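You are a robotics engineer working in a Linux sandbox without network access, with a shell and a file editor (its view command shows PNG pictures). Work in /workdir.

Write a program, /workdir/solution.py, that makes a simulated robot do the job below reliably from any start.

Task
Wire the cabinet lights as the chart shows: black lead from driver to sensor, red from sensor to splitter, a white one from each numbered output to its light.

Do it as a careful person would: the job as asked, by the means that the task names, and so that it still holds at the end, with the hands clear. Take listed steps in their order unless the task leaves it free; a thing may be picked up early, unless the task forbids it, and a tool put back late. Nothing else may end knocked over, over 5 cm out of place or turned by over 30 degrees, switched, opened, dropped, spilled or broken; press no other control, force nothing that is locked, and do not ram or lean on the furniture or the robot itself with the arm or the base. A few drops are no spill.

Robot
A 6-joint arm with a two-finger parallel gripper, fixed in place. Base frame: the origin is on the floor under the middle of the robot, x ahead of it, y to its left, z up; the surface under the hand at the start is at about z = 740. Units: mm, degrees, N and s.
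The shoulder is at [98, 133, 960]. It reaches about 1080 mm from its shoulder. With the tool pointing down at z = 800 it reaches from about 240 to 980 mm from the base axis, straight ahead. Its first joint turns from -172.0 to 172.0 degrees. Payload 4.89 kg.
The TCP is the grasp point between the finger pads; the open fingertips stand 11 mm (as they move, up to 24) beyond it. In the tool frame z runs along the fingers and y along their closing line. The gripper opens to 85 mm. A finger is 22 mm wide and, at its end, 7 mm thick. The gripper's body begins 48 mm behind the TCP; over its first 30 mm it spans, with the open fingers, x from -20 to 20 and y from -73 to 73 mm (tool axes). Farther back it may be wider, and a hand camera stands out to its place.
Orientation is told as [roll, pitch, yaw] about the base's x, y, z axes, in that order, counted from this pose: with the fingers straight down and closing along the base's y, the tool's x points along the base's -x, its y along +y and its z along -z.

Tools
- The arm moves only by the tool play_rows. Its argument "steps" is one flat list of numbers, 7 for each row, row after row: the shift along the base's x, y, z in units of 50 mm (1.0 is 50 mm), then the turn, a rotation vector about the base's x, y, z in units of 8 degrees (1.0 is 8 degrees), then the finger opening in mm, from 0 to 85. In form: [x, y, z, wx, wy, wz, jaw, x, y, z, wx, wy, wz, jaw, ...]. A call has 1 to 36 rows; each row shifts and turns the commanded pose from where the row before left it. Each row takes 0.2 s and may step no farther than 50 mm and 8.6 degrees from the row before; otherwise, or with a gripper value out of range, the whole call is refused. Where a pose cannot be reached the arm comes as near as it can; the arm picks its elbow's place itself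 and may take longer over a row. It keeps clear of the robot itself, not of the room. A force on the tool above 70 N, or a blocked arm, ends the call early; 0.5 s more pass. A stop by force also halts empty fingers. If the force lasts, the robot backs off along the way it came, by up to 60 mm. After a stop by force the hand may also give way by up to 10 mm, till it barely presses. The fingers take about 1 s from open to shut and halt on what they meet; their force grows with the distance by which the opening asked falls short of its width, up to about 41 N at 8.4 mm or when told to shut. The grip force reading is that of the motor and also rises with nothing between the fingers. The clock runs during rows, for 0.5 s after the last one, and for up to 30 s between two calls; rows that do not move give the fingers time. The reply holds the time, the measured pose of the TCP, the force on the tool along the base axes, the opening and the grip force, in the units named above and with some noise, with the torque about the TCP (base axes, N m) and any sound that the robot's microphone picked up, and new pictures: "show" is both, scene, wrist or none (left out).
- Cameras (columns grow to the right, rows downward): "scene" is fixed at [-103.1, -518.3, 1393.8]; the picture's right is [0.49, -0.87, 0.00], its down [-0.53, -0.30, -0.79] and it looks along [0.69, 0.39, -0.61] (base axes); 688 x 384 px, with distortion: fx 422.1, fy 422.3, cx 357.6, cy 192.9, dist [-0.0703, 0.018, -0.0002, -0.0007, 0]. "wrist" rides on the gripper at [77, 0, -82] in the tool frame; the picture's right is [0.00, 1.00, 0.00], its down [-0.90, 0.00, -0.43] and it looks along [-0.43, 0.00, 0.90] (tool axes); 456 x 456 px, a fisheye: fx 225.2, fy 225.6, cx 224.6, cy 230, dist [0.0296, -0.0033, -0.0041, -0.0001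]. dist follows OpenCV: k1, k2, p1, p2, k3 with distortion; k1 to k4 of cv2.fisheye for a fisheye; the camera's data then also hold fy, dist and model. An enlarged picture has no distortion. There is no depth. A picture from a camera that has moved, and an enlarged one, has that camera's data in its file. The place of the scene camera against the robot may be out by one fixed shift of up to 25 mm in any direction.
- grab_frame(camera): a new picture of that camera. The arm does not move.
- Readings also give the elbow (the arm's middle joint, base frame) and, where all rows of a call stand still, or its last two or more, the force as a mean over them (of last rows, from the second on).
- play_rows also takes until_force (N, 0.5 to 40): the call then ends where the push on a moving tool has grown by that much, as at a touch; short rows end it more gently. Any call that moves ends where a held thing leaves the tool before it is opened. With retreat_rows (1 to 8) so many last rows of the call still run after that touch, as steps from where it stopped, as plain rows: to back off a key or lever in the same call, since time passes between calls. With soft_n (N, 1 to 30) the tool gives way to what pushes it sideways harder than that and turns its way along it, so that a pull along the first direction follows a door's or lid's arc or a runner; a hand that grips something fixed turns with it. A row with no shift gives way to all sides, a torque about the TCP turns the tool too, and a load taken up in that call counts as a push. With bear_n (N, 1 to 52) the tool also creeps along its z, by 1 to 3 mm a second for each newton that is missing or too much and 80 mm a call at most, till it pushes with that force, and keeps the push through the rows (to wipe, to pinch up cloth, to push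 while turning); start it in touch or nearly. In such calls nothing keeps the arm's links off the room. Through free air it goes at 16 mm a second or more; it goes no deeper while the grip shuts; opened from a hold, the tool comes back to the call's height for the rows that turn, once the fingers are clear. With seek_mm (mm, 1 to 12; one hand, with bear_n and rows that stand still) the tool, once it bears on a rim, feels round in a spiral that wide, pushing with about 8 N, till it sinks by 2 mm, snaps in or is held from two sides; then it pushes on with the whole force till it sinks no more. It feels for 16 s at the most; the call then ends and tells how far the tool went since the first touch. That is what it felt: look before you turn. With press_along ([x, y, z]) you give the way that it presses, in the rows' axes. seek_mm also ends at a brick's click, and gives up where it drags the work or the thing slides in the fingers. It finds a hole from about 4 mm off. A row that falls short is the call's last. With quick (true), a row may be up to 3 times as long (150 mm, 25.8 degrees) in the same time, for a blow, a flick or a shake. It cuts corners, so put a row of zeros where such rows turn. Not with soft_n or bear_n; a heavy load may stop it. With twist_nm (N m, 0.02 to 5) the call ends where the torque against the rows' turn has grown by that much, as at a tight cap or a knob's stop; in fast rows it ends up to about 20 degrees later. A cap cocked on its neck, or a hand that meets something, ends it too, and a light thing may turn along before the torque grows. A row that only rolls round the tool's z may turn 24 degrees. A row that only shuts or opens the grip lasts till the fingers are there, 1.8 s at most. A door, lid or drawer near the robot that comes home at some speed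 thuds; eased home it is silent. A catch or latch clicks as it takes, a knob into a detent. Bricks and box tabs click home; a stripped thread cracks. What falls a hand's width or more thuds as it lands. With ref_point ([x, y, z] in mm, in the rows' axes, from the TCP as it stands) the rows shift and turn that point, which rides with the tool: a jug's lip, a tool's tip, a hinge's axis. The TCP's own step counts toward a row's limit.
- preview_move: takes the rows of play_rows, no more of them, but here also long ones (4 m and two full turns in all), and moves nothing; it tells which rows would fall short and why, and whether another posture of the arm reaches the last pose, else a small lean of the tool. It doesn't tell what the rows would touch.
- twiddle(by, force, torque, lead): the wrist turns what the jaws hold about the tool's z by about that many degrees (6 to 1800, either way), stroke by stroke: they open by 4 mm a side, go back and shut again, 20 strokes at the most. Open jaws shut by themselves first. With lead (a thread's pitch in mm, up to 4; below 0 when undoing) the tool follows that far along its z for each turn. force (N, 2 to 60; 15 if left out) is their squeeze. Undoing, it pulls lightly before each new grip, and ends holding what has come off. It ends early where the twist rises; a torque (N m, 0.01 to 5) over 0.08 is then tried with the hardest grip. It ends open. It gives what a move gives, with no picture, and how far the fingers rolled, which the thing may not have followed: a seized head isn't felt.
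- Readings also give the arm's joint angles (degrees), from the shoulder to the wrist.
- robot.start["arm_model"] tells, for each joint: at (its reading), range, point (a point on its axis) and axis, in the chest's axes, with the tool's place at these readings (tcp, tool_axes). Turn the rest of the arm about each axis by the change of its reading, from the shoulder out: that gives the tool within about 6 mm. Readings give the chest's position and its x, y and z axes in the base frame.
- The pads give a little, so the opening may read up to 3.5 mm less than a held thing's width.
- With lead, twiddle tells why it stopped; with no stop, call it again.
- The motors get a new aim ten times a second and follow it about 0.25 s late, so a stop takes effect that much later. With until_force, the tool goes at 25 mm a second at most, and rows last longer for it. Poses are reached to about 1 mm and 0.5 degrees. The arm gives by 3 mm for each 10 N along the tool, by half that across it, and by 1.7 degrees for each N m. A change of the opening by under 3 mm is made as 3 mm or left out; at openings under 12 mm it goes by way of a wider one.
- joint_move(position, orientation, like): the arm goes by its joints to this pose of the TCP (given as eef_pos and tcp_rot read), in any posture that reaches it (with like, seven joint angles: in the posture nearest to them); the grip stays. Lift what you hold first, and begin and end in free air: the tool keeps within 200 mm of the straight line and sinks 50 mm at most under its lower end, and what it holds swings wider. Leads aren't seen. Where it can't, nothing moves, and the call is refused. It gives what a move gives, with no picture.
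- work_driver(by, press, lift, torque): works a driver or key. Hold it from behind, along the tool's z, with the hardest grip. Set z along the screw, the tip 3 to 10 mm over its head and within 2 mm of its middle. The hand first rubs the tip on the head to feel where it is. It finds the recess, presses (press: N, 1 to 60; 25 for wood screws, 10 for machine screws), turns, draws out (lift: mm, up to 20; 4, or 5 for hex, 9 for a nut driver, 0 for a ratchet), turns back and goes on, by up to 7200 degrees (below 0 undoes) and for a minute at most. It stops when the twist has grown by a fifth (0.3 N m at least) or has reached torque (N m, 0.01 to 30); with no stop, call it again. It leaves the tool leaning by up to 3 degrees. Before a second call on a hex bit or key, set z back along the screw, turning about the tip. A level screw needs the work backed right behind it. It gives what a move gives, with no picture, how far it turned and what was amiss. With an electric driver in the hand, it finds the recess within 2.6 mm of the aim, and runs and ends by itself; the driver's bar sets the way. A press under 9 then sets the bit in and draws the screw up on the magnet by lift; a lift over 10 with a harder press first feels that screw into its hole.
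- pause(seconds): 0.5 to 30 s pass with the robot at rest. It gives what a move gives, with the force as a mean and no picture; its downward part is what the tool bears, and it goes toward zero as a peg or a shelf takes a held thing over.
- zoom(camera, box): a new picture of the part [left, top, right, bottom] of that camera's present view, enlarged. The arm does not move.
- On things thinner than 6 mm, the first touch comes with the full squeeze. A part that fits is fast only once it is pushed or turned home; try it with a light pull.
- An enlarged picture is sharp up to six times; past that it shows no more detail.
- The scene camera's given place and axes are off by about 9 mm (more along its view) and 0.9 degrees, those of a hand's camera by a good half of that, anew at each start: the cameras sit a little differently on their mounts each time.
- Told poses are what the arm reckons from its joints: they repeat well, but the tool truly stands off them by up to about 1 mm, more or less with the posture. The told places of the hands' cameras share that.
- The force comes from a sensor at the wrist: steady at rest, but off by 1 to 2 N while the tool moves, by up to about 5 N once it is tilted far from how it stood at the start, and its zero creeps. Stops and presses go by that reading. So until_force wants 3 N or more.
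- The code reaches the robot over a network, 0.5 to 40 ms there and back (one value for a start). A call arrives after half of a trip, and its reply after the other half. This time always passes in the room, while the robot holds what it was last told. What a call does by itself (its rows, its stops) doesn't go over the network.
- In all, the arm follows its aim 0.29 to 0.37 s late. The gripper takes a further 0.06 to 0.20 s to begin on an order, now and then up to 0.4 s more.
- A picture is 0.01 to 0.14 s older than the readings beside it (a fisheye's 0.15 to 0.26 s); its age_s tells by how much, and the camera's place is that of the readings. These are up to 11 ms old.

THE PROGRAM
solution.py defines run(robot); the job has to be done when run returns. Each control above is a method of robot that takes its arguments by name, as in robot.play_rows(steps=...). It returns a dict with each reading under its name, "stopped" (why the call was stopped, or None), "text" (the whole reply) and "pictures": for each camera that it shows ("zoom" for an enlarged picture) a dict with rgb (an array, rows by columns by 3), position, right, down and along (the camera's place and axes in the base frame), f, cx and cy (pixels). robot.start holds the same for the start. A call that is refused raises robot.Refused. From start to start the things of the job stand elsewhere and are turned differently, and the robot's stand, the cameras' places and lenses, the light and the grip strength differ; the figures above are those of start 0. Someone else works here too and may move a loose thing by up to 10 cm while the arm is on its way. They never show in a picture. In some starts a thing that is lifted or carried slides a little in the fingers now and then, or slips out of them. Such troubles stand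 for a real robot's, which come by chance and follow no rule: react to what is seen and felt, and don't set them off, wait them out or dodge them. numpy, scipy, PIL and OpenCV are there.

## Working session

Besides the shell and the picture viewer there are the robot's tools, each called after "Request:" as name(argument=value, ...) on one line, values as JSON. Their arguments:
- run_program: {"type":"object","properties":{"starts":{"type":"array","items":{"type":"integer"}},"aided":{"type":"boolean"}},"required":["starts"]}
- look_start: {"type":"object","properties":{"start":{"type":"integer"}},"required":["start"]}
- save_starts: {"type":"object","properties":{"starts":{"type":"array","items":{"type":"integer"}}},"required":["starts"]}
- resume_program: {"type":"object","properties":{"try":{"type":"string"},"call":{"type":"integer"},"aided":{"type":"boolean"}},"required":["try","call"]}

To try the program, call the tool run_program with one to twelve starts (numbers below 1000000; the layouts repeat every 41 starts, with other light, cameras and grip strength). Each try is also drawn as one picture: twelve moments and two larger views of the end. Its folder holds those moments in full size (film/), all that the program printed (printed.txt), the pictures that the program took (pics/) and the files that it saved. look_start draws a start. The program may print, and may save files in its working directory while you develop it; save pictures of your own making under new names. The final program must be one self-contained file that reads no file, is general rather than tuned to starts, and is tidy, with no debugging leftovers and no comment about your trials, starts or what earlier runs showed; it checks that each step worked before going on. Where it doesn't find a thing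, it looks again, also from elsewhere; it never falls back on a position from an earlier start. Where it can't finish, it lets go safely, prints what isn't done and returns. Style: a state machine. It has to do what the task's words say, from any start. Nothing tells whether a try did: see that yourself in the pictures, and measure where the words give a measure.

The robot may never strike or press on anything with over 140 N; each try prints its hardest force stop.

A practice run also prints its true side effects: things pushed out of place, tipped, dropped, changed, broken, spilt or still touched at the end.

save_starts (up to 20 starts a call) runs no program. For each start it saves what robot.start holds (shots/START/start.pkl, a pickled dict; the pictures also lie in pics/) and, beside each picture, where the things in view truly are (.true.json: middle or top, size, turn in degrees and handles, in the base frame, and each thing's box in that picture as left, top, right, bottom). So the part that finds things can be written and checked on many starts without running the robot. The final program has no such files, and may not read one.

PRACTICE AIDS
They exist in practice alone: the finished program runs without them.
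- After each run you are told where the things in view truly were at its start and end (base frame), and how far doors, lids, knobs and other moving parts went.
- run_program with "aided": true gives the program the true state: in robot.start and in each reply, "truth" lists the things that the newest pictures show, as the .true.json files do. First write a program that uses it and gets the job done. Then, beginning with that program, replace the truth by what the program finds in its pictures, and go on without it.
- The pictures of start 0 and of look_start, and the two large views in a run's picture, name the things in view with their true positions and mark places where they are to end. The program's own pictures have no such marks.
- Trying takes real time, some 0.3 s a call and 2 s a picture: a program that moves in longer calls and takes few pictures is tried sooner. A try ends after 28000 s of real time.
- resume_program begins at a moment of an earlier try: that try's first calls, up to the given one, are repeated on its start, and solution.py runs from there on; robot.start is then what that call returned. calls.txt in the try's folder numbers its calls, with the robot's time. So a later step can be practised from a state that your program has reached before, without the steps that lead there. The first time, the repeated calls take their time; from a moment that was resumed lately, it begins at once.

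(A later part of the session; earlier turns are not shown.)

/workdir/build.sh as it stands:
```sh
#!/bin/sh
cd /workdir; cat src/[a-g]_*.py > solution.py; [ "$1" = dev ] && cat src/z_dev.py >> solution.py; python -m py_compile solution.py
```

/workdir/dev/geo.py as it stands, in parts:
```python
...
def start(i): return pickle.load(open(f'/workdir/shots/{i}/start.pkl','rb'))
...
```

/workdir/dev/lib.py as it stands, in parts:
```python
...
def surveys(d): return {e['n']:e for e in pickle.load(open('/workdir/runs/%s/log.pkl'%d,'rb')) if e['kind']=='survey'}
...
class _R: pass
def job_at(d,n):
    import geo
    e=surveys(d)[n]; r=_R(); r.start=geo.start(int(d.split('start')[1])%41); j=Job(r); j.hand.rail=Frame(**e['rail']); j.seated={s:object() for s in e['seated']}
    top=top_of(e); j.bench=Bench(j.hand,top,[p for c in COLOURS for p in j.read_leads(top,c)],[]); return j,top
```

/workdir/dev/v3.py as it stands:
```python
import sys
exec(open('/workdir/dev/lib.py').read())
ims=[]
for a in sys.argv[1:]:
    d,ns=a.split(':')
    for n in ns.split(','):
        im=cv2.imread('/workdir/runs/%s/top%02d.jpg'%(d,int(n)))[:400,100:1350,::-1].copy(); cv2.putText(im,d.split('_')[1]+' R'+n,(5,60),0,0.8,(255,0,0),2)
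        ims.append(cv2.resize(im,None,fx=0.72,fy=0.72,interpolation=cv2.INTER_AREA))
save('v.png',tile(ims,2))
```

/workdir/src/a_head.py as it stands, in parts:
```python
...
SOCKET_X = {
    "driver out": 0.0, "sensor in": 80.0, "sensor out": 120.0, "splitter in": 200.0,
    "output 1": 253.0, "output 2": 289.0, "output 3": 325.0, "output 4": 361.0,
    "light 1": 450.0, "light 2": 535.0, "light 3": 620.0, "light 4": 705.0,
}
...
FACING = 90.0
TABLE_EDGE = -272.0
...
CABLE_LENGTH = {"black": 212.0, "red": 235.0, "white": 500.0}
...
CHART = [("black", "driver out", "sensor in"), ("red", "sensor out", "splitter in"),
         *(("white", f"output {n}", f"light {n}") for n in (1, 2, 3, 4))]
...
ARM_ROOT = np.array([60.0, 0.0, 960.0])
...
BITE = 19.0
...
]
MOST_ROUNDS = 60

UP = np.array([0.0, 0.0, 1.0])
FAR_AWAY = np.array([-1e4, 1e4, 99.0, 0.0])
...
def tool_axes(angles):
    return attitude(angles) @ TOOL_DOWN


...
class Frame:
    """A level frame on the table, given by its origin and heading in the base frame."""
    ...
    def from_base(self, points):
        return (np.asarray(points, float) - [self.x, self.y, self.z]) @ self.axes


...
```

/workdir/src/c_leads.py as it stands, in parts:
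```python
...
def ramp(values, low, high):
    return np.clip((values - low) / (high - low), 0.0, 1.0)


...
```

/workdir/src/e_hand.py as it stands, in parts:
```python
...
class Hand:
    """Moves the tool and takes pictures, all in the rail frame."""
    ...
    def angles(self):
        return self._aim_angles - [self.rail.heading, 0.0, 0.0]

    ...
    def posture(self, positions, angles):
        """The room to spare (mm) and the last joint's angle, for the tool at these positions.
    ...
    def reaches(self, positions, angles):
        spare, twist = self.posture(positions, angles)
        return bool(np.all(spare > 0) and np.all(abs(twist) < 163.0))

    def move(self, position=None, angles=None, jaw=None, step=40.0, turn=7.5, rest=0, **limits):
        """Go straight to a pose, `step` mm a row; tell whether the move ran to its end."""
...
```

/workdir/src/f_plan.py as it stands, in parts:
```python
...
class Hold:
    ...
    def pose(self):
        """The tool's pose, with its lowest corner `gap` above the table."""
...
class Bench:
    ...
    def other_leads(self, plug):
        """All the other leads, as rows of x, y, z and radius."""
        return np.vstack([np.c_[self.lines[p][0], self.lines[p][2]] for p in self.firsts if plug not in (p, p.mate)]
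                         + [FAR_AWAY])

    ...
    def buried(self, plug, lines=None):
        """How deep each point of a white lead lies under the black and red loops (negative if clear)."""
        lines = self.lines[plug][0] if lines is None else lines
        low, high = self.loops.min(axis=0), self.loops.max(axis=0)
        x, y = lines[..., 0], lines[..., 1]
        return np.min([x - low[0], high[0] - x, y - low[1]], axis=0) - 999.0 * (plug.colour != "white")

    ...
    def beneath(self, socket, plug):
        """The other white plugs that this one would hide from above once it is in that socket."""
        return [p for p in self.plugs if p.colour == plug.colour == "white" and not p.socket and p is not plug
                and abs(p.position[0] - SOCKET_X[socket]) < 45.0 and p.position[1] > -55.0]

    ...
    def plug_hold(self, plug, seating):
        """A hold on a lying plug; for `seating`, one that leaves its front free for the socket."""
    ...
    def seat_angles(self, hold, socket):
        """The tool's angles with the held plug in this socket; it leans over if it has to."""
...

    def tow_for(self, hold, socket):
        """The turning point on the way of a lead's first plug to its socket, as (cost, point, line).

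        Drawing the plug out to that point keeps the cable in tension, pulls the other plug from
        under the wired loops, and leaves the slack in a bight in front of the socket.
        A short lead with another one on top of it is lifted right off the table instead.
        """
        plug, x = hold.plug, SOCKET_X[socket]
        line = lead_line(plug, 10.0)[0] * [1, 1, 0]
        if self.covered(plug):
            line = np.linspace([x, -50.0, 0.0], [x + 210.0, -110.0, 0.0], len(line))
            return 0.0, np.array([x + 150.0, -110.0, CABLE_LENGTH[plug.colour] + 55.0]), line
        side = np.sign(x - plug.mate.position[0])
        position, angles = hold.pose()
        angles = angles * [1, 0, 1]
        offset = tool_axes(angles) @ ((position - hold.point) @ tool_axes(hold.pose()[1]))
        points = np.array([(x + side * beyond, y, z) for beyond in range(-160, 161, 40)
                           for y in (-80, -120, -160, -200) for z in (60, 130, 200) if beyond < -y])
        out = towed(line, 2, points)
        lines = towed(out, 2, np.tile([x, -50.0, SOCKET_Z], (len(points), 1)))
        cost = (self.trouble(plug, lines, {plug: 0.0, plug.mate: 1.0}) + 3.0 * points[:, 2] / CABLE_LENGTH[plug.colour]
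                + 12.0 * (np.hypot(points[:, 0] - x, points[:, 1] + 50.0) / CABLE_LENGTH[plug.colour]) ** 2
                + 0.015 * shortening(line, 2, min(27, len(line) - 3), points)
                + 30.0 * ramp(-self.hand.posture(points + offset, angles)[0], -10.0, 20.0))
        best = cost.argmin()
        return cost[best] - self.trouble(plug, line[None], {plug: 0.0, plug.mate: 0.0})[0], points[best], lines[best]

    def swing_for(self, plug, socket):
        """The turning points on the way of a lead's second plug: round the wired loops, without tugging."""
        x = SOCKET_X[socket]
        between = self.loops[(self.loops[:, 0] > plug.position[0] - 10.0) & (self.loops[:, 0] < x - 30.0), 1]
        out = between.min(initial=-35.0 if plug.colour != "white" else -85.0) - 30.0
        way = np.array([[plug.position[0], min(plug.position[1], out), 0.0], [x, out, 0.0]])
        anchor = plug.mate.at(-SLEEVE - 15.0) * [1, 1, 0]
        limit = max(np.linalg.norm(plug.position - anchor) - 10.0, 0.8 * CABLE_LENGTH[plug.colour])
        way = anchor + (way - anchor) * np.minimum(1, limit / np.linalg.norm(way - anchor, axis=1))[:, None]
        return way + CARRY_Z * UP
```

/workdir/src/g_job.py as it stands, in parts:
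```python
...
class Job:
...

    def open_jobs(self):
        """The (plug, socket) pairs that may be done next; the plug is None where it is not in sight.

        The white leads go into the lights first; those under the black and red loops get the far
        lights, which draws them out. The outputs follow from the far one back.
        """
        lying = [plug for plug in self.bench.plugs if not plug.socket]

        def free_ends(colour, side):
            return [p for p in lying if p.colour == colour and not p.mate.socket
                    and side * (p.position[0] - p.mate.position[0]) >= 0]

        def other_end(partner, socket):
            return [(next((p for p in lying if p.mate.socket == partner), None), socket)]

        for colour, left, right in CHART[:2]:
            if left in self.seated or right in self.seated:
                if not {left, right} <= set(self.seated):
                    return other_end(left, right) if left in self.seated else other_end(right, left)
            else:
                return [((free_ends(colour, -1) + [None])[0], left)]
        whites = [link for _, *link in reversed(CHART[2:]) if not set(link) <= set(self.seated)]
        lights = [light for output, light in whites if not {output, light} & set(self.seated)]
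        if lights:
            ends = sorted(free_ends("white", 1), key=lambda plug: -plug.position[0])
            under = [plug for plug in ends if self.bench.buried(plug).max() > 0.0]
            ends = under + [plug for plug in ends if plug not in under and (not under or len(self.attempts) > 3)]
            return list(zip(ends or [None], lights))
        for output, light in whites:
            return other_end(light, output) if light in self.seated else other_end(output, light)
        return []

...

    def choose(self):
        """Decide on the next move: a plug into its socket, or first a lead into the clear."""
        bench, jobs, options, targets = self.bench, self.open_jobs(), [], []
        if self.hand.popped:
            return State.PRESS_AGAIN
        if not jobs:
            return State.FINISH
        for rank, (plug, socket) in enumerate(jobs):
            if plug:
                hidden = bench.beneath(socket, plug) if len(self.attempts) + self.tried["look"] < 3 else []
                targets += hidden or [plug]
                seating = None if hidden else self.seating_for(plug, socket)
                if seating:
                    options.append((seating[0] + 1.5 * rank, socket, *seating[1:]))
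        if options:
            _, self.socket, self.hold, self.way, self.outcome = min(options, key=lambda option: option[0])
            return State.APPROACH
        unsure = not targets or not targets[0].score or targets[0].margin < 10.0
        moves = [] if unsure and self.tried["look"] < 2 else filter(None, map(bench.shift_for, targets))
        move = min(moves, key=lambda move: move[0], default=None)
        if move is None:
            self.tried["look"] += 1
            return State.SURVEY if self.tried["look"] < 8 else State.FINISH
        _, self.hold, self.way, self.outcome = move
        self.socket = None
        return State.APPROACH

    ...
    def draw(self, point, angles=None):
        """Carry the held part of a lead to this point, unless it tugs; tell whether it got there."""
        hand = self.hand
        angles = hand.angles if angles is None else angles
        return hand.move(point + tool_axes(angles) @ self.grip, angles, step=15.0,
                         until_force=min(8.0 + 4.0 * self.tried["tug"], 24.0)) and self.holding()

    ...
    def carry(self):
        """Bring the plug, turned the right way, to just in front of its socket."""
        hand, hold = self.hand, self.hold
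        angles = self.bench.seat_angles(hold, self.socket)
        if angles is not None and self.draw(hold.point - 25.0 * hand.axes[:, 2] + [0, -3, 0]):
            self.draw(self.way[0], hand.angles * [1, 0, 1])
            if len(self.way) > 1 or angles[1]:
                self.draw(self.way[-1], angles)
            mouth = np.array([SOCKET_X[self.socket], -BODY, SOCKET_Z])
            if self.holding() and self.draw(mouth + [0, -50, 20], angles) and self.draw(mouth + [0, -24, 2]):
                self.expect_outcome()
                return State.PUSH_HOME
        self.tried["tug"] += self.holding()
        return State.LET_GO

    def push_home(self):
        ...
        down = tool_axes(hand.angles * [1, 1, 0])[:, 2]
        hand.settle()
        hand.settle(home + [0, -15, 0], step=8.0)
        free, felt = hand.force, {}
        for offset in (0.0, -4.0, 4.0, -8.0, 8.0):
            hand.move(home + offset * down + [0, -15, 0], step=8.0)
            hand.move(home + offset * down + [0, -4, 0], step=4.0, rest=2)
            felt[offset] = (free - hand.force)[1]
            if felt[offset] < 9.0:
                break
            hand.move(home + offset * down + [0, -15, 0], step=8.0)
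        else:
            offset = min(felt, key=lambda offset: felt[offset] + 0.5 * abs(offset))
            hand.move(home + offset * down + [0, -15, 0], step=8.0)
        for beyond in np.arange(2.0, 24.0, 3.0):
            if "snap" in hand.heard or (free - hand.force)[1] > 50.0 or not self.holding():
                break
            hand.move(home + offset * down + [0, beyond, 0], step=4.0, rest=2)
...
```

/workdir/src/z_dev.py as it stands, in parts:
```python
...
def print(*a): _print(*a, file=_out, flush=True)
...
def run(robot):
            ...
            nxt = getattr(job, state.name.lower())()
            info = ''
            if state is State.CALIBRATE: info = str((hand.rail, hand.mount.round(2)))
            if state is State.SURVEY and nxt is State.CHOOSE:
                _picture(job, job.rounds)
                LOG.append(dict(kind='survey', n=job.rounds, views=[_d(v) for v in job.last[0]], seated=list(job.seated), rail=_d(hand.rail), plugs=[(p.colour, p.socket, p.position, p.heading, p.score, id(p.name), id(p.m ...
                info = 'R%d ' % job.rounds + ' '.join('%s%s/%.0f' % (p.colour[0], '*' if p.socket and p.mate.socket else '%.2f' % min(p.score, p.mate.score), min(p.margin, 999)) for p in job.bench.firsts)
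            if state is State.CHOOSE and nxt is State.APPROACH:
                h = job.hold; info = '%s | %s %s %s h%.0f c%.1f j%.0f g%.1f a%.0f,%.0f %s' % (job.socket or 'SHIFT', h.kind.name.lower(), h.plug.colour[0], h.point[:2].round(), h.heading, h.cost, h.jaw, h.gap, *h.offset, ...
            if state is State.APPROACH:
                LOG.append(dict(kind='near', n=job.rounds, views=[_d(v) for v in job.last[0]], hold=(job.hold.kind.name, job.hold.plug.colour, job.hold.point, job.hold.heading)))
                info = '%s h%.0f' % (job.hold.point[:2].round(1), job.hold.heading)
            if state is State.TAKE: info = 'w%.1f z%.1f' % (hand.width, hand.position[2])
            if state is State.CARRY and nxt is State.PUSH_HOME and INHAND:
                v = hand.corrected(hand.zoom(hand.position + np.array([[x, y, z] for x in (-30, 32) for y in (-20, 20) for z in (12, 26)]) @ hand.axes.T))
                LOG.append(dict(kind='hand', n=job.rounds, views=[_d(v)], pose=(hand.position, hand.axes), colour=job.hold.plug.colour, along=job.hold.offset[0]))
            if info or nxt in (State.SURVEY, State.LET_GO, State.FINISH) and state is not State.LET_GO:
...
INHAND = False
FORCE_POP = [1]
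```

View /workdir/start0/pics/000_scene.png

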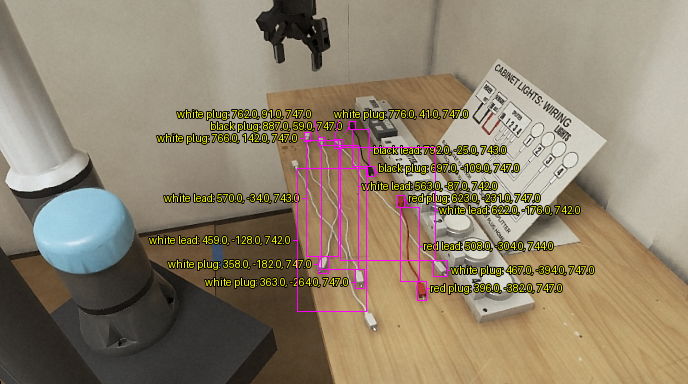

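```bash
cd /workdir; grep -l "left the tool" runs/*/printed.txt runs/*/dev.txt 2>/dev/null; ls runs | wc -l; for r in 32 34 35 39; do awk "/R$r /,/R$((r+1)) /" runs/021_start102/dev.txt | cut -c1-150; done
```

```text
runs/018_start14/dev.txt
runs/018_start5/dev.txt
81
#480 899s SURVEY>CHOOSE R32 b*/0 r*/0 w0.65/62 w0.87/33 w0.78/11 w0.92/99
#480 899s CHOOSE>APPROACH light 3 | flanks w [ 744. -175.] h70 c2.5 j26 g1.0 a-2,0 (0, -18, 0) way [660, -80, 60] exp [[620, -50], [377, -106]]
#482 908s APPROACH>TAKE [ 744.1 -172.9] h62
#485 914s TAKE>CARRY w14.1 z29.5
      #490 [619.3 -40.5  63. ] [ 0.7  0.2 -0.3] 14.1   
      #491 [620.1 -31.   60.7] [ 0.6  0.5 -0.3] 14.1   
      #492 [620.1 -30.9  61.6] [ 0.7  0.5 -0.5] 14.1   
      #493 [620.3 -20.3  60.7] [ 0.2 -1.1 -1.1] 14.1   
      #494 [620.5 -19.4  60.9] [ -2.9 -13.6  -0.3] 14.1   
      #495 [620.4 -18.8  60.7] [ -2.9 -20.   -0.8] 14.1   
      #496 [620.5 -18.3  60.7] [ -4.5 -26.7   0.1] 14.1   
      #497 [620.6 -17.6  60.8] [ -6.7 -33.    0.9] 14.1   
      #498 [620.6 -16.2  60.6] [ -6.6 -38.    1.9] 14.1   
      #499 [620.6 -10.1  60.2] [ -7.4 -33.9   0.4] 14.4   
      #500 [620.6 -10.   60.2] [ -9.8 -40.2   1.5] 14.4   
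      #501 [620.6 -10.   60.2] [-12.6 -47.2   1.9] 14.4   
      #502 [620.7 -81.1  61.8] [ 0.5  1.1 -0.6] 14.4   
#502 945s PUSH_HOME>LET_GO 
#511 958s SURVEY>CHOOSE R33 b*/0 r*/0 w0.78/28 w0.88/28 w0.78/16 w0.93/94
#527 990s SURVEY>CHOOSE R34 b*/0 r*/0 w0.76/34 w0.87/34 w0.78/19 w0.93/85
#527 990s CHOOSE>APPROACH light 3 | flanks w [647. -56.] h110 c0.4 j26 g2.0 a-2,0  way [580, -80, 200] exp [[620, -50], [375, -106]]
#529 999s APPROACH>TAKE [643.9 -54.8] h102
#532 1005s TAKE>CARRY w14.1 z25.9
      #537 [620.  -39.4  57.9] [ 0.6  0.8 -0.4] 14.1   
      #538 [619.6 -30.2  56.8] [ 0.5  0.7 -0.8] 14.1   
      #539 [619.6 -30.   55.8] [ 0.3  0.4 -0.6] 14.1   
      #540 [620.3 -19.2  57.9] [ 2.1 -2.   2. ] 14.1   
      #541 [620.6 -18.7  57.9] [ -2.6 -15.9   3.6] 14.1   
      #542 [620.6 -18.5  58. ] [ -2.6 -23.6   5. ] 14.1   
      #543 [620.7 -18.4  58.1] [ -4.8 -30.3   6.1] 14.1   
      #544 [620.7 -17.1  57.8] [ -5.3 -37.2   6.1] 14.1   
      #545 [620.3 -10.3  55.8] [ -2.8 -27.8   0.6] 14.1   
      #546 [620.3 -10.3  55.8] [ -7.7 -34.2   0.7] 14.1   
      #547 [620.3 -10.2  55.8] [-10.8 -44.4   2.1] 14.1   
      #548 [620.3 -10.2  55.9] [-12.  -52.4   3.2] 14.1   
      #549 [619.4 -79.8  56. ] [ 0.2  1.5 -1. ] 14.1   
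#549 1042s PUSH_HOME>LET_GO 
#558 1055s SURVEY>CHOOSE R35 b*/0 r*/0 w0.81/39 w0.86/39 w0.74/10 w0.92/73
#558 1055s SURVEY>CHOOSE R35 b*/0 r*/0 w0.81/39 w0.86/39 w0.74/10 w0.92/73
#558 1055s CHOOSE>APPROACH light 3 | flanks w [625. -86.] h118 c3.3 j26 g1.5 a-2,0 (0, 10, -12) way [540, -80, 200] exp [[620, -50], [368, -104]]
#560 1065s APPROACH>TAKE [619.1 -86. ] h106
#563 1071s TAKE>CARRY w14.1 z30.2
      #568 [620.9 -43.8  62.4] [ 0.3  0.6 -0.3] 14.1   
      #569 [620.4 -35.3  61.4] [ 0.2  0.7 -0.6] 14.1   
      #570 [620.4 -35.3  61.4] [ 0.2  0.6 -0.5] 14.1   
      #571 [620.5 -24.3  61.5] [ 0.5 -0.5  0.2] 14.1   
      #572 [620.7 -23.4  62.6] [ -1.4 -14.5   4.1] 14.1   
      #573 [620.7 -23.2  62.7] [ -2.1 -20.    3.1] 14.1   
      #574 [620.8 -23.   62.9] [ -6.4 -28.5   4.8] 14.1   
      #575 [621.  -22.8  63.2] [ -6.6 -35.2   5.3] 14.1   
      #576 [621.  -20.7  62.8] [ -8.  -39.4   5.9] 14.1   
      #577 [621.  -14.5  62.3] [ -7.6 -30.3   4.7] 14.1   
      #578 [621.  -14.3  62.4] [ -9.1 -36.8   5.1] 14.1   
      #579 [621.  -14.2  62.5] [ -9.5 -43.3   5.4] 14.1   
      #580 [620.4 -84.8  61.3] [ 0.5  0.7 -0.7] 14.1   
#580 1109s PUSH_HOME>LET_GO 
#589 1122s SURVEY>CHOOSE R36 b*/0 r*/0 w0.78/43 w0.88/43 w0.75/10 w0.92/66
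#650 1247s SURVEY>CHOOSE R39 b*/0 r*/0 w0.79/77 w0.93/164 w0.90/79 w0.89/173
#650 1247s CHOOSE>APPROACH output 4 | flanks w [ 263. -196.] h-162 c1.3 j26 g1.0 a-2,0 (0, 18, 0) way [272, -193, 58] [361, -115, 58]
#652 1256s APPROACH>TAKE [ 258.2 -198.9] h-159
#655 1262s TAKE>CARRY w15.2 z30.4
      #661 [361.  -38.2  64.5] [ 0.6  0.6 -0.8] 14.8   
      #662 [362.9 -29.9  62.2] [ 0.8  0.9 -1.1] 14.8   
      #663 [362.5 -30.8  63.2] [ 0.6  1.1 -1.1] 14.8   
      #664 [362.1 -20.3  63.1] [ 0.8  0.8 -1.1] 14.8   
      #665 [361.6 -14.7  62.6] [-0.2 -1.4 -1.1] 14.4   
      #666 [361.6 -12.5  62.5] [-2.  -5.3  0.7] 14.4   
      #667 [361.6 -11.4  62.5] [ -3.6 -11.1   1.6] 14.4   
      #668 [361.5 -10.2  62.7] [ -3.9 -17.3   2.3] 14.4   
      #669 [361.5 -10.2  62.7] [ -5.8 -27.    3.9] 14.4   
      #670 [361.5 -10.1  62.8] [ -5.7 -35.    4.8] 14.4   
      #671 [361.5 -10.   62.8] [ -8.3 -44.7   6.5] 14.4   
      #672 [361.5  -9.9  62.8] [ -7.6 -52.9   7.4] 14.1   
      #673 [362.6 -80.7  63.1] [ 0.7  1.6 -1.1] 14.1   
#673 1295s PUSH_HOME>LET_GO 
#682 1308s SURVEY>CHOOSE R40 b*/0 r*/0 w0.93/124 w0.93/176 w0.91/124 w0.89/174
```

```bash
cd /workdir; python dev/v3.py 021_start102:15,16,20,32,34,35,39,40 021_start116:10,17
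```

```text
(no output)
```

View /workdir/dev/v.png

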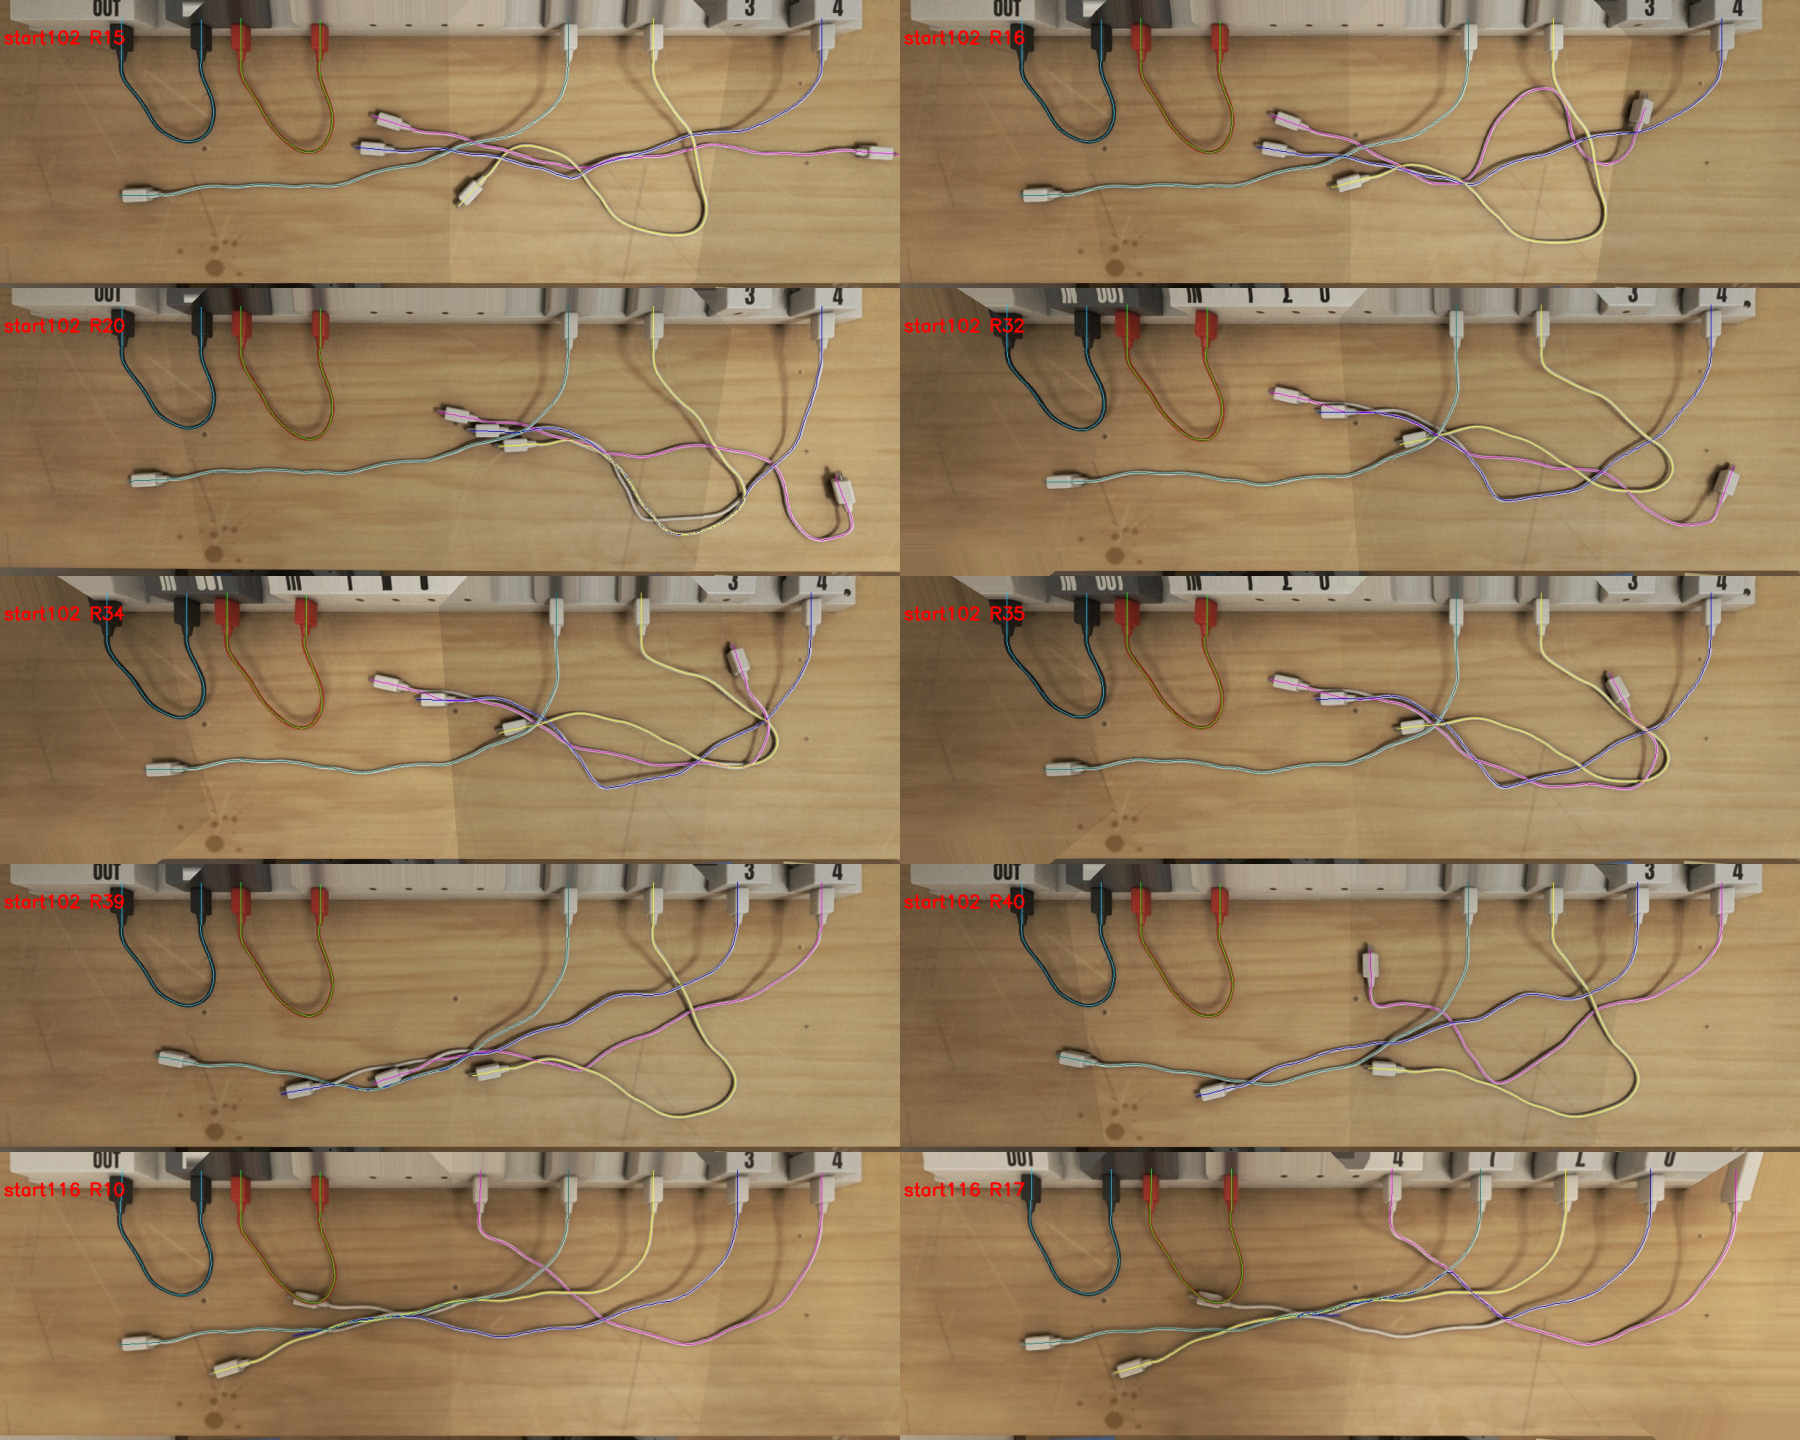

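```bash
cd /workdir; awk "/R38 /,/R39 /" runs/021_start102/dev.txt | cut -c1-150; cat > dev/forces.py <<'E'
import sys,re,glob
for f in sorted(glob.glob('/workdir/runs/%s*/dev.txt'%sys.argv[1])):
    out=[];cur=None
    for l in open(f):
        m=re.search(r'CHOOSE>APPROACH (.*?) \|',l)
        if m: cur=m.group(1); fs=[]; 
        m=re.match(r'\s+#\d+ \[(.*?)\] \[(.*?)\] ([\d.]+) ?(\w*)',l)
        if m and cur and cur!='SHIFT':
            p=list(map(float,m.group(1).split())); F=list(map(float,m.group(2).split())); fs.append((-F[1],p[1],m.group(4)))
        if 'PUSH_HOME>' in l:
            k=[i for i,x in enumerate(fs) if x[2]=='snap']
            out.append('%s%s:%s'%(cur[0],cur[-1],'%.0f'%max(x[0] for x in fs[:k[0]]) if k else 'MISS%.0f'%max(x[0] for x in fs))); cur=None
    print(f.split('/')[-2],' '.join(out))
E
python dev/forces.py 021; python dev/forces.py 019
```

```text
#621 1197s SURVEY>CHOOSE R38 b*/0 r*/0 w0.74/93 w0.76/44 w0.95/58 w0.83/107
#621 1197s CHOOSE>APPROACH light 3 | flanks w [ 585. -122.] h20 c2.2 j26 g5.5 a-2,0  way [580, -80, 130] exp [[620, -50], [190, -192]]
#623 1205s APPROACH>TAKE [ 582.9 -122.4] h40
#626 1212s TAKE>CARRY w14.1 z29.7
      #631 [619.3 -40.2  61.9] [ 0.6  0.8 -1.1] 14.1   
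      #632 [619.5 -30.5  59.7] [ 0.5  1.  -1. ] 14.1   
      #633 [619.3 -30.7  60.6] [ 0.7  0.8 -1.2] 14.1   
      #634 [620.3 -21.5  60.8] [ 1.9 -3.5 -0.3] 14.1   
      #635 [620.3 -19.8  60.9] [ -0.7 -16.5   0.6] 14.1   
      #636 [620.4 -19.1  61.3] [ -1.7 -21.7   0.8] 14.1   
      #637 [620.1 -18.3  60.8] [ -2.9 -27.8   2. ] 14.1   
      #638 [620.6 -16.7  60.7] [ -3.5 -31.7   2.3] 14.1   
      #639 [620.6 -16.3  60.7] [ -4.8 -38.3   3.4] 14.1   
      #640 [620.5 -10.9  58.6] [ -2.2 -30.8  -1.8] 14.1 snap  
      #641 [620.6 -10.5  58.6] [ -4.8 -37.5  -0.2] 14.1   
      #642 [620.4 -11.   58.1] [ 1.2  0.7 -3.7] 14.1   
#642 1241s PUSH_HOME>LET_GO 
#650 1247s SURVEY>CHOOSE R39 b*/0 r*/0 w0.79/77 w0.93/164 w0.90/79 w0.89/173
021_start102 dt:10 sn:17 st:8 sn:16 l2:37 l4:11 l1:16 l3:MISS48 l3:MISS47 l3:MISS52 l3:MISS43 l3:38 o4:MISS53 o4:7 o3:21 o2:15 o1:14
021_start111 dt:12 sn:37 st:15 sn:16 l3:9 l2:19 l1:12 l4:17 o4:21 o3:12 o2:17 o1:14
021_start112 dt:17 sn:14 st:16 sn:16 l4:16 l3:17 l1:13 l2:4 o4:14 o3:11 o2:8 o1:17
021_start113 dt:13 sn:18 st:15 sn:15 l4:13 l3:16 l2:16 l1:18 o4:31 o3:16 o2:4 o1:16
021_start114 dt:14 sn:14 st:11 sn:11 l4:MISS49 l4:7 l3:43 l1:22 l2:19 o4:15 o3:14 o2:15 o1:11
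021_start115 dt:22 sn:13 st:16 sn:10 l4:16 l3:18 l2:10 l1:14 o4:16 o3:18 o2:18 o1:18
021_start116 dt:24 sn:13 st:13 sn:14 l4:12 l3:18 l2:15 l1:23 o4:11 o3:9 o2:10 o1:16
021_start117 dt:5 sn:19 st:4 sn:12 l4:18 l3:14 l1:MISS52 l1:21 l2:MISS41 l2:14 o4:12 o3:18 o2:13 o1:14
021_start119 dt:8 sn:14 st:13 sn:18 l4:4 l2:16 l1:11 l3:8 o4:8 o3:15 o2:17 o1:16
021_start120 dt:9 sn:8 st:16 sn:15 l4:10 l3:16 l1:14 l2:3 o4:15 o3:13 o2:5 o1:13
021_start121 dt:13 sn:9 st:14 sn:12 l4:10 l3:19 l2:19 l1:10 o4:4 o4:9 o3:8 o2:9
021_start137 dt:12 sn:14 st:18 sn:16 l4:22 l2:16 l3:14 l1:12 o4:4 o3:13 o2:9
019_start11 dt:21 sn:15 st:17 sn:16 l4:11 l3:12 l1:18 l2:22 o4:19 o3:16 o2:14 o1:4
019_start14 dt:10 sn:14 st:14 sn:16 l3:14 l2:8 l4:14 l1:9 o4:18 o3:10 o2:13 o1:14
019_start16 dt:11 sn:14 st:14 sn:14 l4:16 l3:8 l2:10 l1:11 o4:16 o3:14 o2:13 o1:17
019_start18 dt:20 sn:20 st:16 sn:14 l4:13 l3:9 l1:10 l2:11 o4:5 o3:10 o2:18 o1:12
019_start19 dt:12 sn:29 st:16 sn:10 l3:16 l2:13 l4:14 l1:9 o4:14 o3:10 o2:11 o1:9
019_start21 dt:9 sn:22 st:19 sn:20 l4:15 l3:13 l1:8 l2:16 o4:13 o3:16 o2:9 o1:17
019_start23 dt:13 sn:20 st:18 sn:10 l4:6 l3:19 l2:23 l1:16 o4:19 o3:21 o2:10 o1:10
019_start25 dt:14 sn:12 st:19 sn:10 l4:16 l3:11 l2:21 l1:16 o4:19 o3:18 o2:20 o1:5
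019_start26 dt:13 sn:8 st:17 sn:20 l4:20 l3:17 l1:19 l2:10 o4:16 o3:11 o2:17 o1:14
019_start27 dt:8 sn:32 st:18 sn:13 l4:19 l3:5 l2:20 l1:18 o4:10 o3:16 o2:23 o1:14
019_start28 dt:16 sn:10 st:12 sn:11 l3:15 l4:14 l2:10 l1:8 o4:11 o3:16 o2:11 o1:11
019_start29 dt:6 sn:35 st:15 sn:22 l3:21 l2:8 l1:27 l4:8 o4:14 o3:10 o2:18 o1:14
```

```bash
cd /workdir; cp -r src src_v2; cat dev/geo.py | head -30; cat > dev/reach2.py <<'E'
exec(open('/workdir/dev/lib.py').read())
import geo,os
st=geo.start(0); print([ (j['range']) for j in st['arm_model']['joints']] if 'joints' in st['arm_model'] else st['arm_model'])
seen={}
for d in sorted(os.listdir('/workdir/runs')):
    if d[:3] in('018','019','021') and os.path.exists('/workdir/runs/%s/log.pkl'%d):
        seen[int(d.split('start')[1])%41]=surveys(d)[1]['rail']
pickle.dump(seen,open('/workdir/dev/rails.pkl','wb'))
r=_R(); r.start=st; h=Hand(r)
for k,rail in sorted(seen.items()):
    h.rail=Frame(**rail); xs=np.arange(-300,1000,10.)
    def rng(y,z,a):
        ok=[x for x in xs if h.reaches(np.array([[x,y,z]]),a)]; return '%4d..%4d'%(ok[0],ok[-1]) if ok else 'none'
    print(k,h.rail.from_base(ARM_ROOT)[:2].round(),'pick',rng(-130,26,(0,0,0)),rng(-200,26,(0,0,0)),'p-22',rng(-130,26,(0,0,-22)),'| top0',rng(-130,640,(90,0,0)),'top30',rng(-130,640,(90,0,-30)),'top50',rng(-130,640,(90,0,-50)),'h130',rng(-130,640,(130,0,-50)))
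E
cd dev; python reach2.py
```

```text
import numpy as np, cv2, pickle, json
def cam_R(c): return np.array([c['right'],c['down'],c['along']],float)
def project(c,P):
    P=np.asarray(P,float); q=(P-np.asarray(c['position']))@cam_R(c).T
    x,y,z=q[...,0],q[...,1],q[...,2]
    m=c.get('model'); d=c.get('dist'); fy=c.get('fy',c['f'])
    if m=='fisheye':
        r=np.hypot(x,y); t=np.arctan2(r,z); t2=t*t
        td=t*(1+t2*(d[0]+t2*(d[1]+t2*(d[2]+t2*d[3])))); s=td/np.maximum(r,1e-9)
        u,v=x*s,y*s
    else:
        u,v=x/z,y/z
        if d is not None and m=='radial':
            r2=u*u+v*v; k=1+r2*(d[0]+r2*(d[1]+r2*d[4]))
            u,v=u*k+2*d[2]*u*v+d[3]*(r2+2*u*u), v*k+d[2]*(r2+2*v*v)+2*d[3]*u*v
    return np.stack([c['cx']+c['f']*u,c['cy']+fy*v],-1)
def ray(c,uv):
    uv=np.asarray(uv,float); m=c.get('model'); d=c.get('dist'); fy=c.get('fy',c['f'])
    u=(uv[...,0]-c['cx'])/c['f']; v=(uv[...,1]-c['cy'])/fy
    if m=='fisheye':
        td=np.hypot(u,v); t=td.copy()
        for _ in range(10):
            t2=t*t; t=td/(1+t2*(d[0]+t2*(d[1]+t2*(d[2]+t2*d[3]))))
        s=np.sin(t)/np.maximum(td,1e-9); q=np.stack([u*s,v*s,np.cos(t)],-1)
    else:
        x,y=u.copy(),v.copy()
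        if d is not None and m=='radial':
            for _ in range(10):
                r2=x*x+y*y; k=1+r2*(d[0]+r2*(d[1]+r2*d[4]))
                x,y=(u-2*d[2]*x*y-d[3]*(r2+2*x*x))/k,(v-d[2]*(r2+2*y*y)-2*d[3]*x*y)/k
{'at': [-16.21, -0.5, 0.0, 100.88, 100.43, 89.87, -16.05], 'range': [[-170.0, 170.0], [-95.0, 112.0], [0.0, 0.0], [2.0, 164.0], [-66.0, 273.0], [-170.0, 170.0], [-175.0, 175.0]], 'point': [[60.0, 0.0, 0.0], [98.5, 132.5, 0.0], [98.5, 132.5, 0.0], [58.4, 7.8, 425.0], [428.7, -99.9, 354.4], [464.1, 22.1, 354.4], [560.3, -5.6, 254.5]], 'axis': [[0.0, 0.0, 1.0], [0.2791, 0.9603, 0.0], [0.0, 0.0, 0.0], [0.2791, 0.9603, 0.0], [-0.2791, -0.9603, 0.0], [-0.9603, 0.2791, -0.0009], [0.0015, 0.002, -1.0]], 'slides': [False, False, False, False, False, False, False], 'tcp': [560.5, -5.3, 112.4], 'tool_axes': [[-1.0, 0.0027, -0.0015], [0.0027, 1.0, 0.002], [0.0015, 0.002, -1.0]]}
1 [ 775. -466.] pick  -70.. 990  -90.. 990 p-22   30.. 990 | top0  320.. 990 top30  170.. 990 top50   90.. 990 h130  -20.. 990
5 [ 665. -674.] pick  -60.. 690 -110.. 640 p-22   30.. 810 | top0  500.. 660 top30  170.. 630 top50   60.. 610 h130  -30.. 500
11 [ 715. -674.] pick  -10.. 740  -60.. 690 p-22   90.. 860 | top0  550.. 710 top30  220.. 680 top50  110.. 660 h130   20.. 550
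14 [ 615. -625.] pick -150.. 610 -190.. 580 p-22  -50.. 720 | top0  340.. 600 top30   90.. 570 top50  -20.. 550 h130 -110.. 440
16 [ 666. -574.] pick -130.. 640 -160.. 620 p-22  -30.. 730 | top0  310.. 640 top30  110.. 600 top50   10.. 590 h130  -90.. 480
18 [ 825. -465.] pick  -20.. 990  -40.. 630 p-22   80.. 990 | top0  370.. 990 top30  220.. 990 top50  140.. 990 h130   30.. 990
19 [ 715. -625.] pick  -50.. 710  -90.. 680 p-22   50.. 820 | top0  440.. 700 top30  190.. 670 top50   80.. 650 h130  -10.. 540
20 [ -64. -576.] pick -300.. 730 -300.. 760 p-22 -300.. 810 | top0 -300.. 290 top30 -300.. 470 top50 -300.. 570 h130 -300.. 350
21 [ 615. -625.] pick -150.. 610 -190.. 580 p-22  -50.. 710 | top0  340.. 600 top30   90.. 570 top50  -20.. 550 h130 -110.. 440
23 [ 715. -524.] pick -100.. 670 -130.. 650 p-22    0.. 760 | top0  310.. 670 top30  140.. 640 top50   50.. 630 h130  -60.. 520
25 [ 615. -674.] pick -110.. 640 -160.. 590 p-22  -20.. 760 | top0  450.. 610 top30  120.. 580 top50   10.. 560 h130  -80.. 450
26 [ 664. -574.] pick -130.. 630 -160.. 620 p-22  -30.. 730 | top0  310.. 630 top30  110.. 600 top50   10.. 590 h130  -90.. 480
27 [ 666. -575.] pick -120.. 640 -160.. 620 p-22  -30.. 730 | top0  310.. 640 top30  110.. 600 top50   10.. 590 h130  -90.. 480
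28 [ 666. -625.] pick  -90.. 660 -140.. 630 p-22    0.. 770 | top0  390.. 650 top30  140.. 620 top50   30.. 600 h130  -60.. 490
29 [ 565. -575.] pick -230.. 530 -260.. 520 p-22 -130.. 630 | top0  210.. 530 top30   10.. 500 top50  -90.. 490 h130 -190.. 380
30 [ 625. -665.] pick -110.. 990 -150.. 990 p-22  -10.. 990 | top0  430.. 820 top30  130.. 990 top50   10.. 990 h130  -80.. 990
31 [ 714. -676.] pick  -10.. 740  -60.. 700 p-22   90.. 860 | top0  550.. 710 top30  220.. 680 top50  110.. 660 h130   20.. 550
32 [ 615. -524.] pick -200.. 570 -230.. 550 p-22 -100.. 660 | top0  210.. 570 top30   30.. 540 top50  -50.. 520 h130 -160.. 420
33 [ 675. -564.] pick -120.. 990 -160.. 990 p-22  -20.. 990 | top0  310.. 990 top30  110.. 990 top50   20.. 990 h130  -80.. 990
34 [ 715. -575.] pick  -80.. 680 -110.. 670 p-22   20.. 780 | top0  360.. 680 top30  160.. 650 top50   60.. 640 h130  -40.. 530
35 [ 565. -574.] pick -230.. 530 -260.. 520 p-22 -130.. 630 | top0  210.. 530 top30   10.. 500 top50  -90.. 490 h130 -190.. 380
37 [ 615. -575.] pick -180.. 580 -210.. 570 p-22  -80.. 680 | top0  260.. 580 top30   60.. 550 top50  -40.. 540 h130 -140.. 430
38 [  83. -682.] pick -300.. 800 -300.. 850 p-22 -300.. 890 | top0  -60.. 220 top30 -300.. 550 top50 -300.. 430 h130 -300.. 460
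39 [ 715. -524.] pick -100.. 670 -130.. 650 p-22    0.. 760 | top0  310.. 670 top30  130.. 640 top50   50.. 630 h130  -60.. 520
```

```bash
cd /workdir; python - <<'E'
import re
f=open('src/f_plan.py').read()
a=f.index('    def tow_for(self'); b=f.index('    def swing_for(self')
new='''    def stance(self, point, angles):
        """The pose nearest to this one in which the arm can hold a plug, as (point, angles)."""
        inward = (MIDDLE - point) * [1, 1, 0]
        points = point + np.linspace(0, 1, 21)[:, None] * inward
        options = []
        for turn, pitch in itertools.product(range(-90, 91, 15), range(0, -61, -15)):
            turned = np.array([angles[0] + turn, 0.0, pitch])
            spare, twist = self.hand.posture(points - BITE * tool_axes(turned)[:, 2], turned)
            cost = (np.linalg.norm(points - point, axis=1) + 0.7 * abs(turn) + 0.5 * abs(pitch - angles[2])
                    + 20.0 * np.maximum(20.0 - spare, 0) + 20.0 * np.maximum(abs(twist) - 155.0, 0))
            options.append((cost.min(), points[cost.argmin()], turned))
        return min(options, key=lambda option: option[0])[1:]

    def hoist_for(self, hold):
        """The poses that draw a held lead straight up until it hangs free."""
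        top = CABLE_LENGTH[hold.plug.colour] + 110.0
        way = [(hold.point, hold.pose()[1] * [1, 0, 0] + [0, 0, -30])]
        for z in np.linspace(0, top, 4)[1:]:
            x, y, _ = way[-1][0]
            way.append(self.stance(np.array([x, min(y, -100.0), z]), way[-1][1]))
        return way[1:]

    def lay_for(self, plug, socket):
        """The line, from the tail on, along which a hanging lead is best laid towards a socket."""
        length, end = CABLE_LENGTH[plug.colour] - 50.0, np.array([SOCKET_X[socket], -90.0, 0.0])
        others = self.other_leads(plug)
        cables, tall = cKDTree(others[:, :2]), cKDTree(np.vstack([others[others[:, 2] + others[:, 3] > 9.0, :2], self.loops[:, :2]]))
        share = np.linspace(0, 1, 25)[:, None]
        options = []
        for x, y in itertools.product(TAIL_X[plug.colour], np.arange(-200.0, -79.0, 20.0)):
            tail = np.array([x, y, 0.0])
            for dx, depth in itertools.product((0.0, 60.0, 120.0), np.arange(-290.0, -90.0, 25.0)):
                bends = np.array([(2 * x + end[0]) / 3, depth, 0.0]), np.array([(x + 2 * end[0]) / 3 + dx * np.sign(end[0] - x), depth, 0.0])
                line = ((1 - share) ** 3 * tail + 3 * share * (1 - share) ** 2 * bends[0]
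                        + 3 * share ** 2 * (1 - share) * bends[1] + share ** 3 * end)
                laid = np.linalg.norm(np.diff(line, axis=0), axis=1).sum()
                cost = (abs(laid - length) / 20.0 + dx / 100.0 + 0.1 * max(TABLE_EDGE + 40.0 - line[:, 1].min(), 0)
                        + 2.0 * ramp(-cables.query(tail[:2])[0], -50.0, 0.0) + 4.0 * ramp(-tall.query(tail[:2])[0], -80.0, 0.0)
                        + ((y + 140.0) / 50.0) ** 2)
                options.append((cost, line))
        return min(options, key=lambda option: option[0])[1]

    def lowering(self, line, top):
        """The poses that lay a lead, hanging from this height, along a line."""
        runs = np.r_[0.0, np.cumsum(np.linalg.norm(np.diff(line, axis=0), axis=1))]
        way = [self.stance(line[0] + top * UP, (FACING, 0.0, -30.0))]
        for point, run in zip(line[::4], runs[::4]):
            z = top - 70.0 - run * (top - 160.0) / runs[-1]
            way.append(self.stance(point + z * UP, (FACING, 0.0, -30.0 * ramp(z, 100.0, 250.0))))
        return way

'''
f=f[:a]+new+f[b:]
open('src/f_plan.py','w').write(f)
h=open('src/a_head.py').read()
h=h.replace('MOST_ROUNDS = 60','MIDDLE = np.array([380.0, -190.0, 0.0])\nTAIL_X = {"black": range(60, 181, 20), "red": range(200, 321, 20), "white": range(130, 351, 20)}\nMOST_ROUNDS = 60')
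open('src/a_head.py','w').write(h)
g=open('src/g_job.py').read()
a=g.index('    def open_jobs(self'); b=g.index('    def choose(self')
new='''    def open_jobs(self):
        """The (plug, socket) pairs that may be done next; the plug is None where it is not in sight."""
        lying = [plug for plug in self.bench.plugs if not plug.socket]
        for colour, first, second in CHART[:2] + [(c, b, a) for c, a, b in CHART[:1:-1]]:
            for socket, partner in ((first, second), (second, first)):
                if socket not in self.seated:
                    ends = [p for p in lying if p.colour == colour and p.mate.socket == (partner if partner in self.seated else "")]
                    return [(plug, socket) for plug in ends or [None]]
        return []

    def seating_for(self, plug, socket):
        """How to bring this plug to its socket, as (cost, hold, way, outcome); None if it must be freed first."""
        bench, attempts = self.bench, len(self.attempts)
        if plug.mate.socket and (plug.margin < 10.0 and attempts < 6 or bench.buried(plug).max() > 10.0 + 8.0 * attempts):
            return None
        hold = bench.plug_hold(plug, seating=True)
        if not hold or hold.cost > 3.6 + self.tried["look"] or bench.seat_angles(hold, socket) is None:
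            return None
        if plug.mate.socket:
            return hold.cost, hold, [(point, None) for point in bench.swing_for(plug, socket)], (plug, None)
        wired = np.vstack([bench.lines[p][0] for p in bench.firsts if p.socket and p.mate.socket] or [FAR_AWAY[:3]])
        points, runs, _ = bench.lines[plug]
        crossing = cKDTree(wired[:, :2]).query(points[:, :2])[0] < 4.0
        cost = hold.cost + 3.0 * (1 - plug.score) + 3.0 * ramp(-runs[crossing].min(initial=999.0), -250.0, 0.0)
        line = bench.lay_for(plug, socket)
        way = bench.hoist_for(hold)
        return cost, hold, way + bench.lowering(line, way[-1][0][2]), (plug, np.vstack([line[::-1], line[0], line[0]]))

'''
g=g[:a]+new+g[b:]
g=g.replace('''                hidden = bench.beneath(socket, plug) if len(self.attempts) + self.tried["look"] < 3 else []
                targets += hidden or [plug]
                seating = None if hidden else self.seating_for(plug, socket)
                if seating:
                    options.append((seating[0] + 1.5 * rank, socket, *seating[1:]))''','''                targets.append(plug)
                seating = self.seating_for(plug, socket)
                if seating:
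                    options.append((seating[0], socket, *seating[1:]))''')
g=g.replace('''            self.draw(self.way[0], hand.angles * [1, 0, 1])
            if len(self.way) > 1 or angles[1]:
                self.draw(self.way[-1], angles)
''','''            if self.way[0][1] is None:
                self.draw(self.way[0][0], hand.angles * [1, 0, 1])
                self.draw(self.way[-1][0], angles)
            else:
                for k, (point, turned) in enumerate(self.way):
                    if k < 3:
                        self.draw(point, turned)
                    else:
                        hand.move(point + tool_axes(turned) @ self.grip, turned, step=15.0, turn=4.0, rest=8 * (k == 3))
                    if FILM and k in (0, 1, 2, 3, 6):
                        hand.robot.grab_frame(camera="scene")
                if angles[1]:
                    self.draw(self.way[-1][0], angles)
                self.bonds[frozenset((hold.plug.name, hold.plug.mate.name))] = 50.0
''')
# keep a snap that is heard while feeling for the socket
g=g.replace("            if felt[offset] < 9.0:\n","            if felt[offset] < 9.0 or \"snap\" in hand.heard:\n")
open('src/g_job.py','w').write(g)
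z=open('src/z_dev.py').read()
z=z.replace("FORCE_POP = [1]","FORCE_POP = []\nFILM = True")
z=z.replace("' way %s' % ' '.join(str(w) for w in np.round(job.way).astype(int).tolist())","' way %s' % (' '.join(str(np.round(np.r_[w[0], [] if w[1] is None else w[1][::2]]).astype(int).tolist()).replace(' ', '') for w in (job.way if len(job.way) < 4 else [job.way[k] for k in (2, 3, 7)])) if job.socket else np.round(job.way))")
open('src/z_dev.py','w').write(z)
E
./build.sh dev; cat > dev/t3.py <<'E'
exec(open('/workdir/dev/lib.py').read())
for a in sys.argv[1:]:
  d,ns=a.split(':')
  for n in map(int,ns.split(',')):
    t0=time.time(); j,top=job_at(d,n); t1=time.time(); st=j.choose(); t2=time.time()
    print(d,n,st,j.socket,j.hold.point.round(),round(j.hold.heading),'%.1f %.1f'%(t1-t0,t2-t1))
    for p,a in j.way: print('   ',p.round(),a)
E
cd dev; python t3.py 021_start115:1,6 021_start102:5
```

```text
021_start115 1 State.APPROACH driver out [-55. -34.   7.] 174 4.7 0.2
    [ -55. -100.  107.] [173.75   0.   -30.  ]
    [ -55. -100.  215.] [173.75   0.   -30.  ]
    [ -55. -100.  322.] [173.75   0.   -30.  ]
    [ 120. -100.  322.] [ 90.   0. -30.]
    [ 120. -100.  252.] [ 90.   0. -30.]
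    [ 100. -127.  219.] [ 90.   0. -30.]
    [  80. -143.  194.] [ 90.   0. -15.]
    [  60. -148.  174.] [ 90.   0. -15.]
    [  40. -140.  153.] [ 90.   0. -15.]
    [  20. -121.  126.] [90.  0.  0.]
    [  0. -90.  90.] [90.  0.  0.]
021_start115 6 State.APPROACH light 4 [248. -89.   7.] 176 4.2 1.4
    [ 248. -100.  203.] [176.25   0.   -30.  ]
    [ 248. -100.  407.] [176.25   0.   -30.  ]
    [ 248. -100.  610.] [176.25   0.   -30.  ]
    [ 290. -100.  610.] [ 90.   0. -30.]
    [ 290. -100.  540.] [ 90.   0. -30.]
    [ 359. -137.  460.] [ 90.   0. -15.]
    [ 428. -160.  387.] [90.  0.  0.]
    [ 498. -166.  317.] [ 60.   0. -60.]
    [ 567. -157.  246.] [90.  0.  0.]
    [ 636. -132.  172.] [ 90.   0. -15.]
    [705. -90.  90.] [90.  0.  0.]
021_start102 5 State.APPROACH light 4 [-108. -180.    7.] 178 4.6 1.3
    [-108. -180.  203.] [177.5   0.  -45. ]
    [-108. -180.  407.] [192.5   0.  -45. ]
    [-108. -180.  610.] [192.5   0.  -45. ]
    [ 270. -180.  610.] [ 90.   0. -30.]
    [ 270. -180.  540.] [ 90.   0. -15.]
    [ 343. -173.  467.] [ 90.   0. -30.]
    [ 415. -167.  394.] [ 90.   0. -30.]
    [ 488. -158.  320.] [ 90.   0. -30.]
    [ 560. -143.  246.] [ 90.   0. -30.]
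    [ 632. -122.  170.] [ 90.   0. -15.]
    [705. -90.  90.] [ 90.   0. -15.]
```

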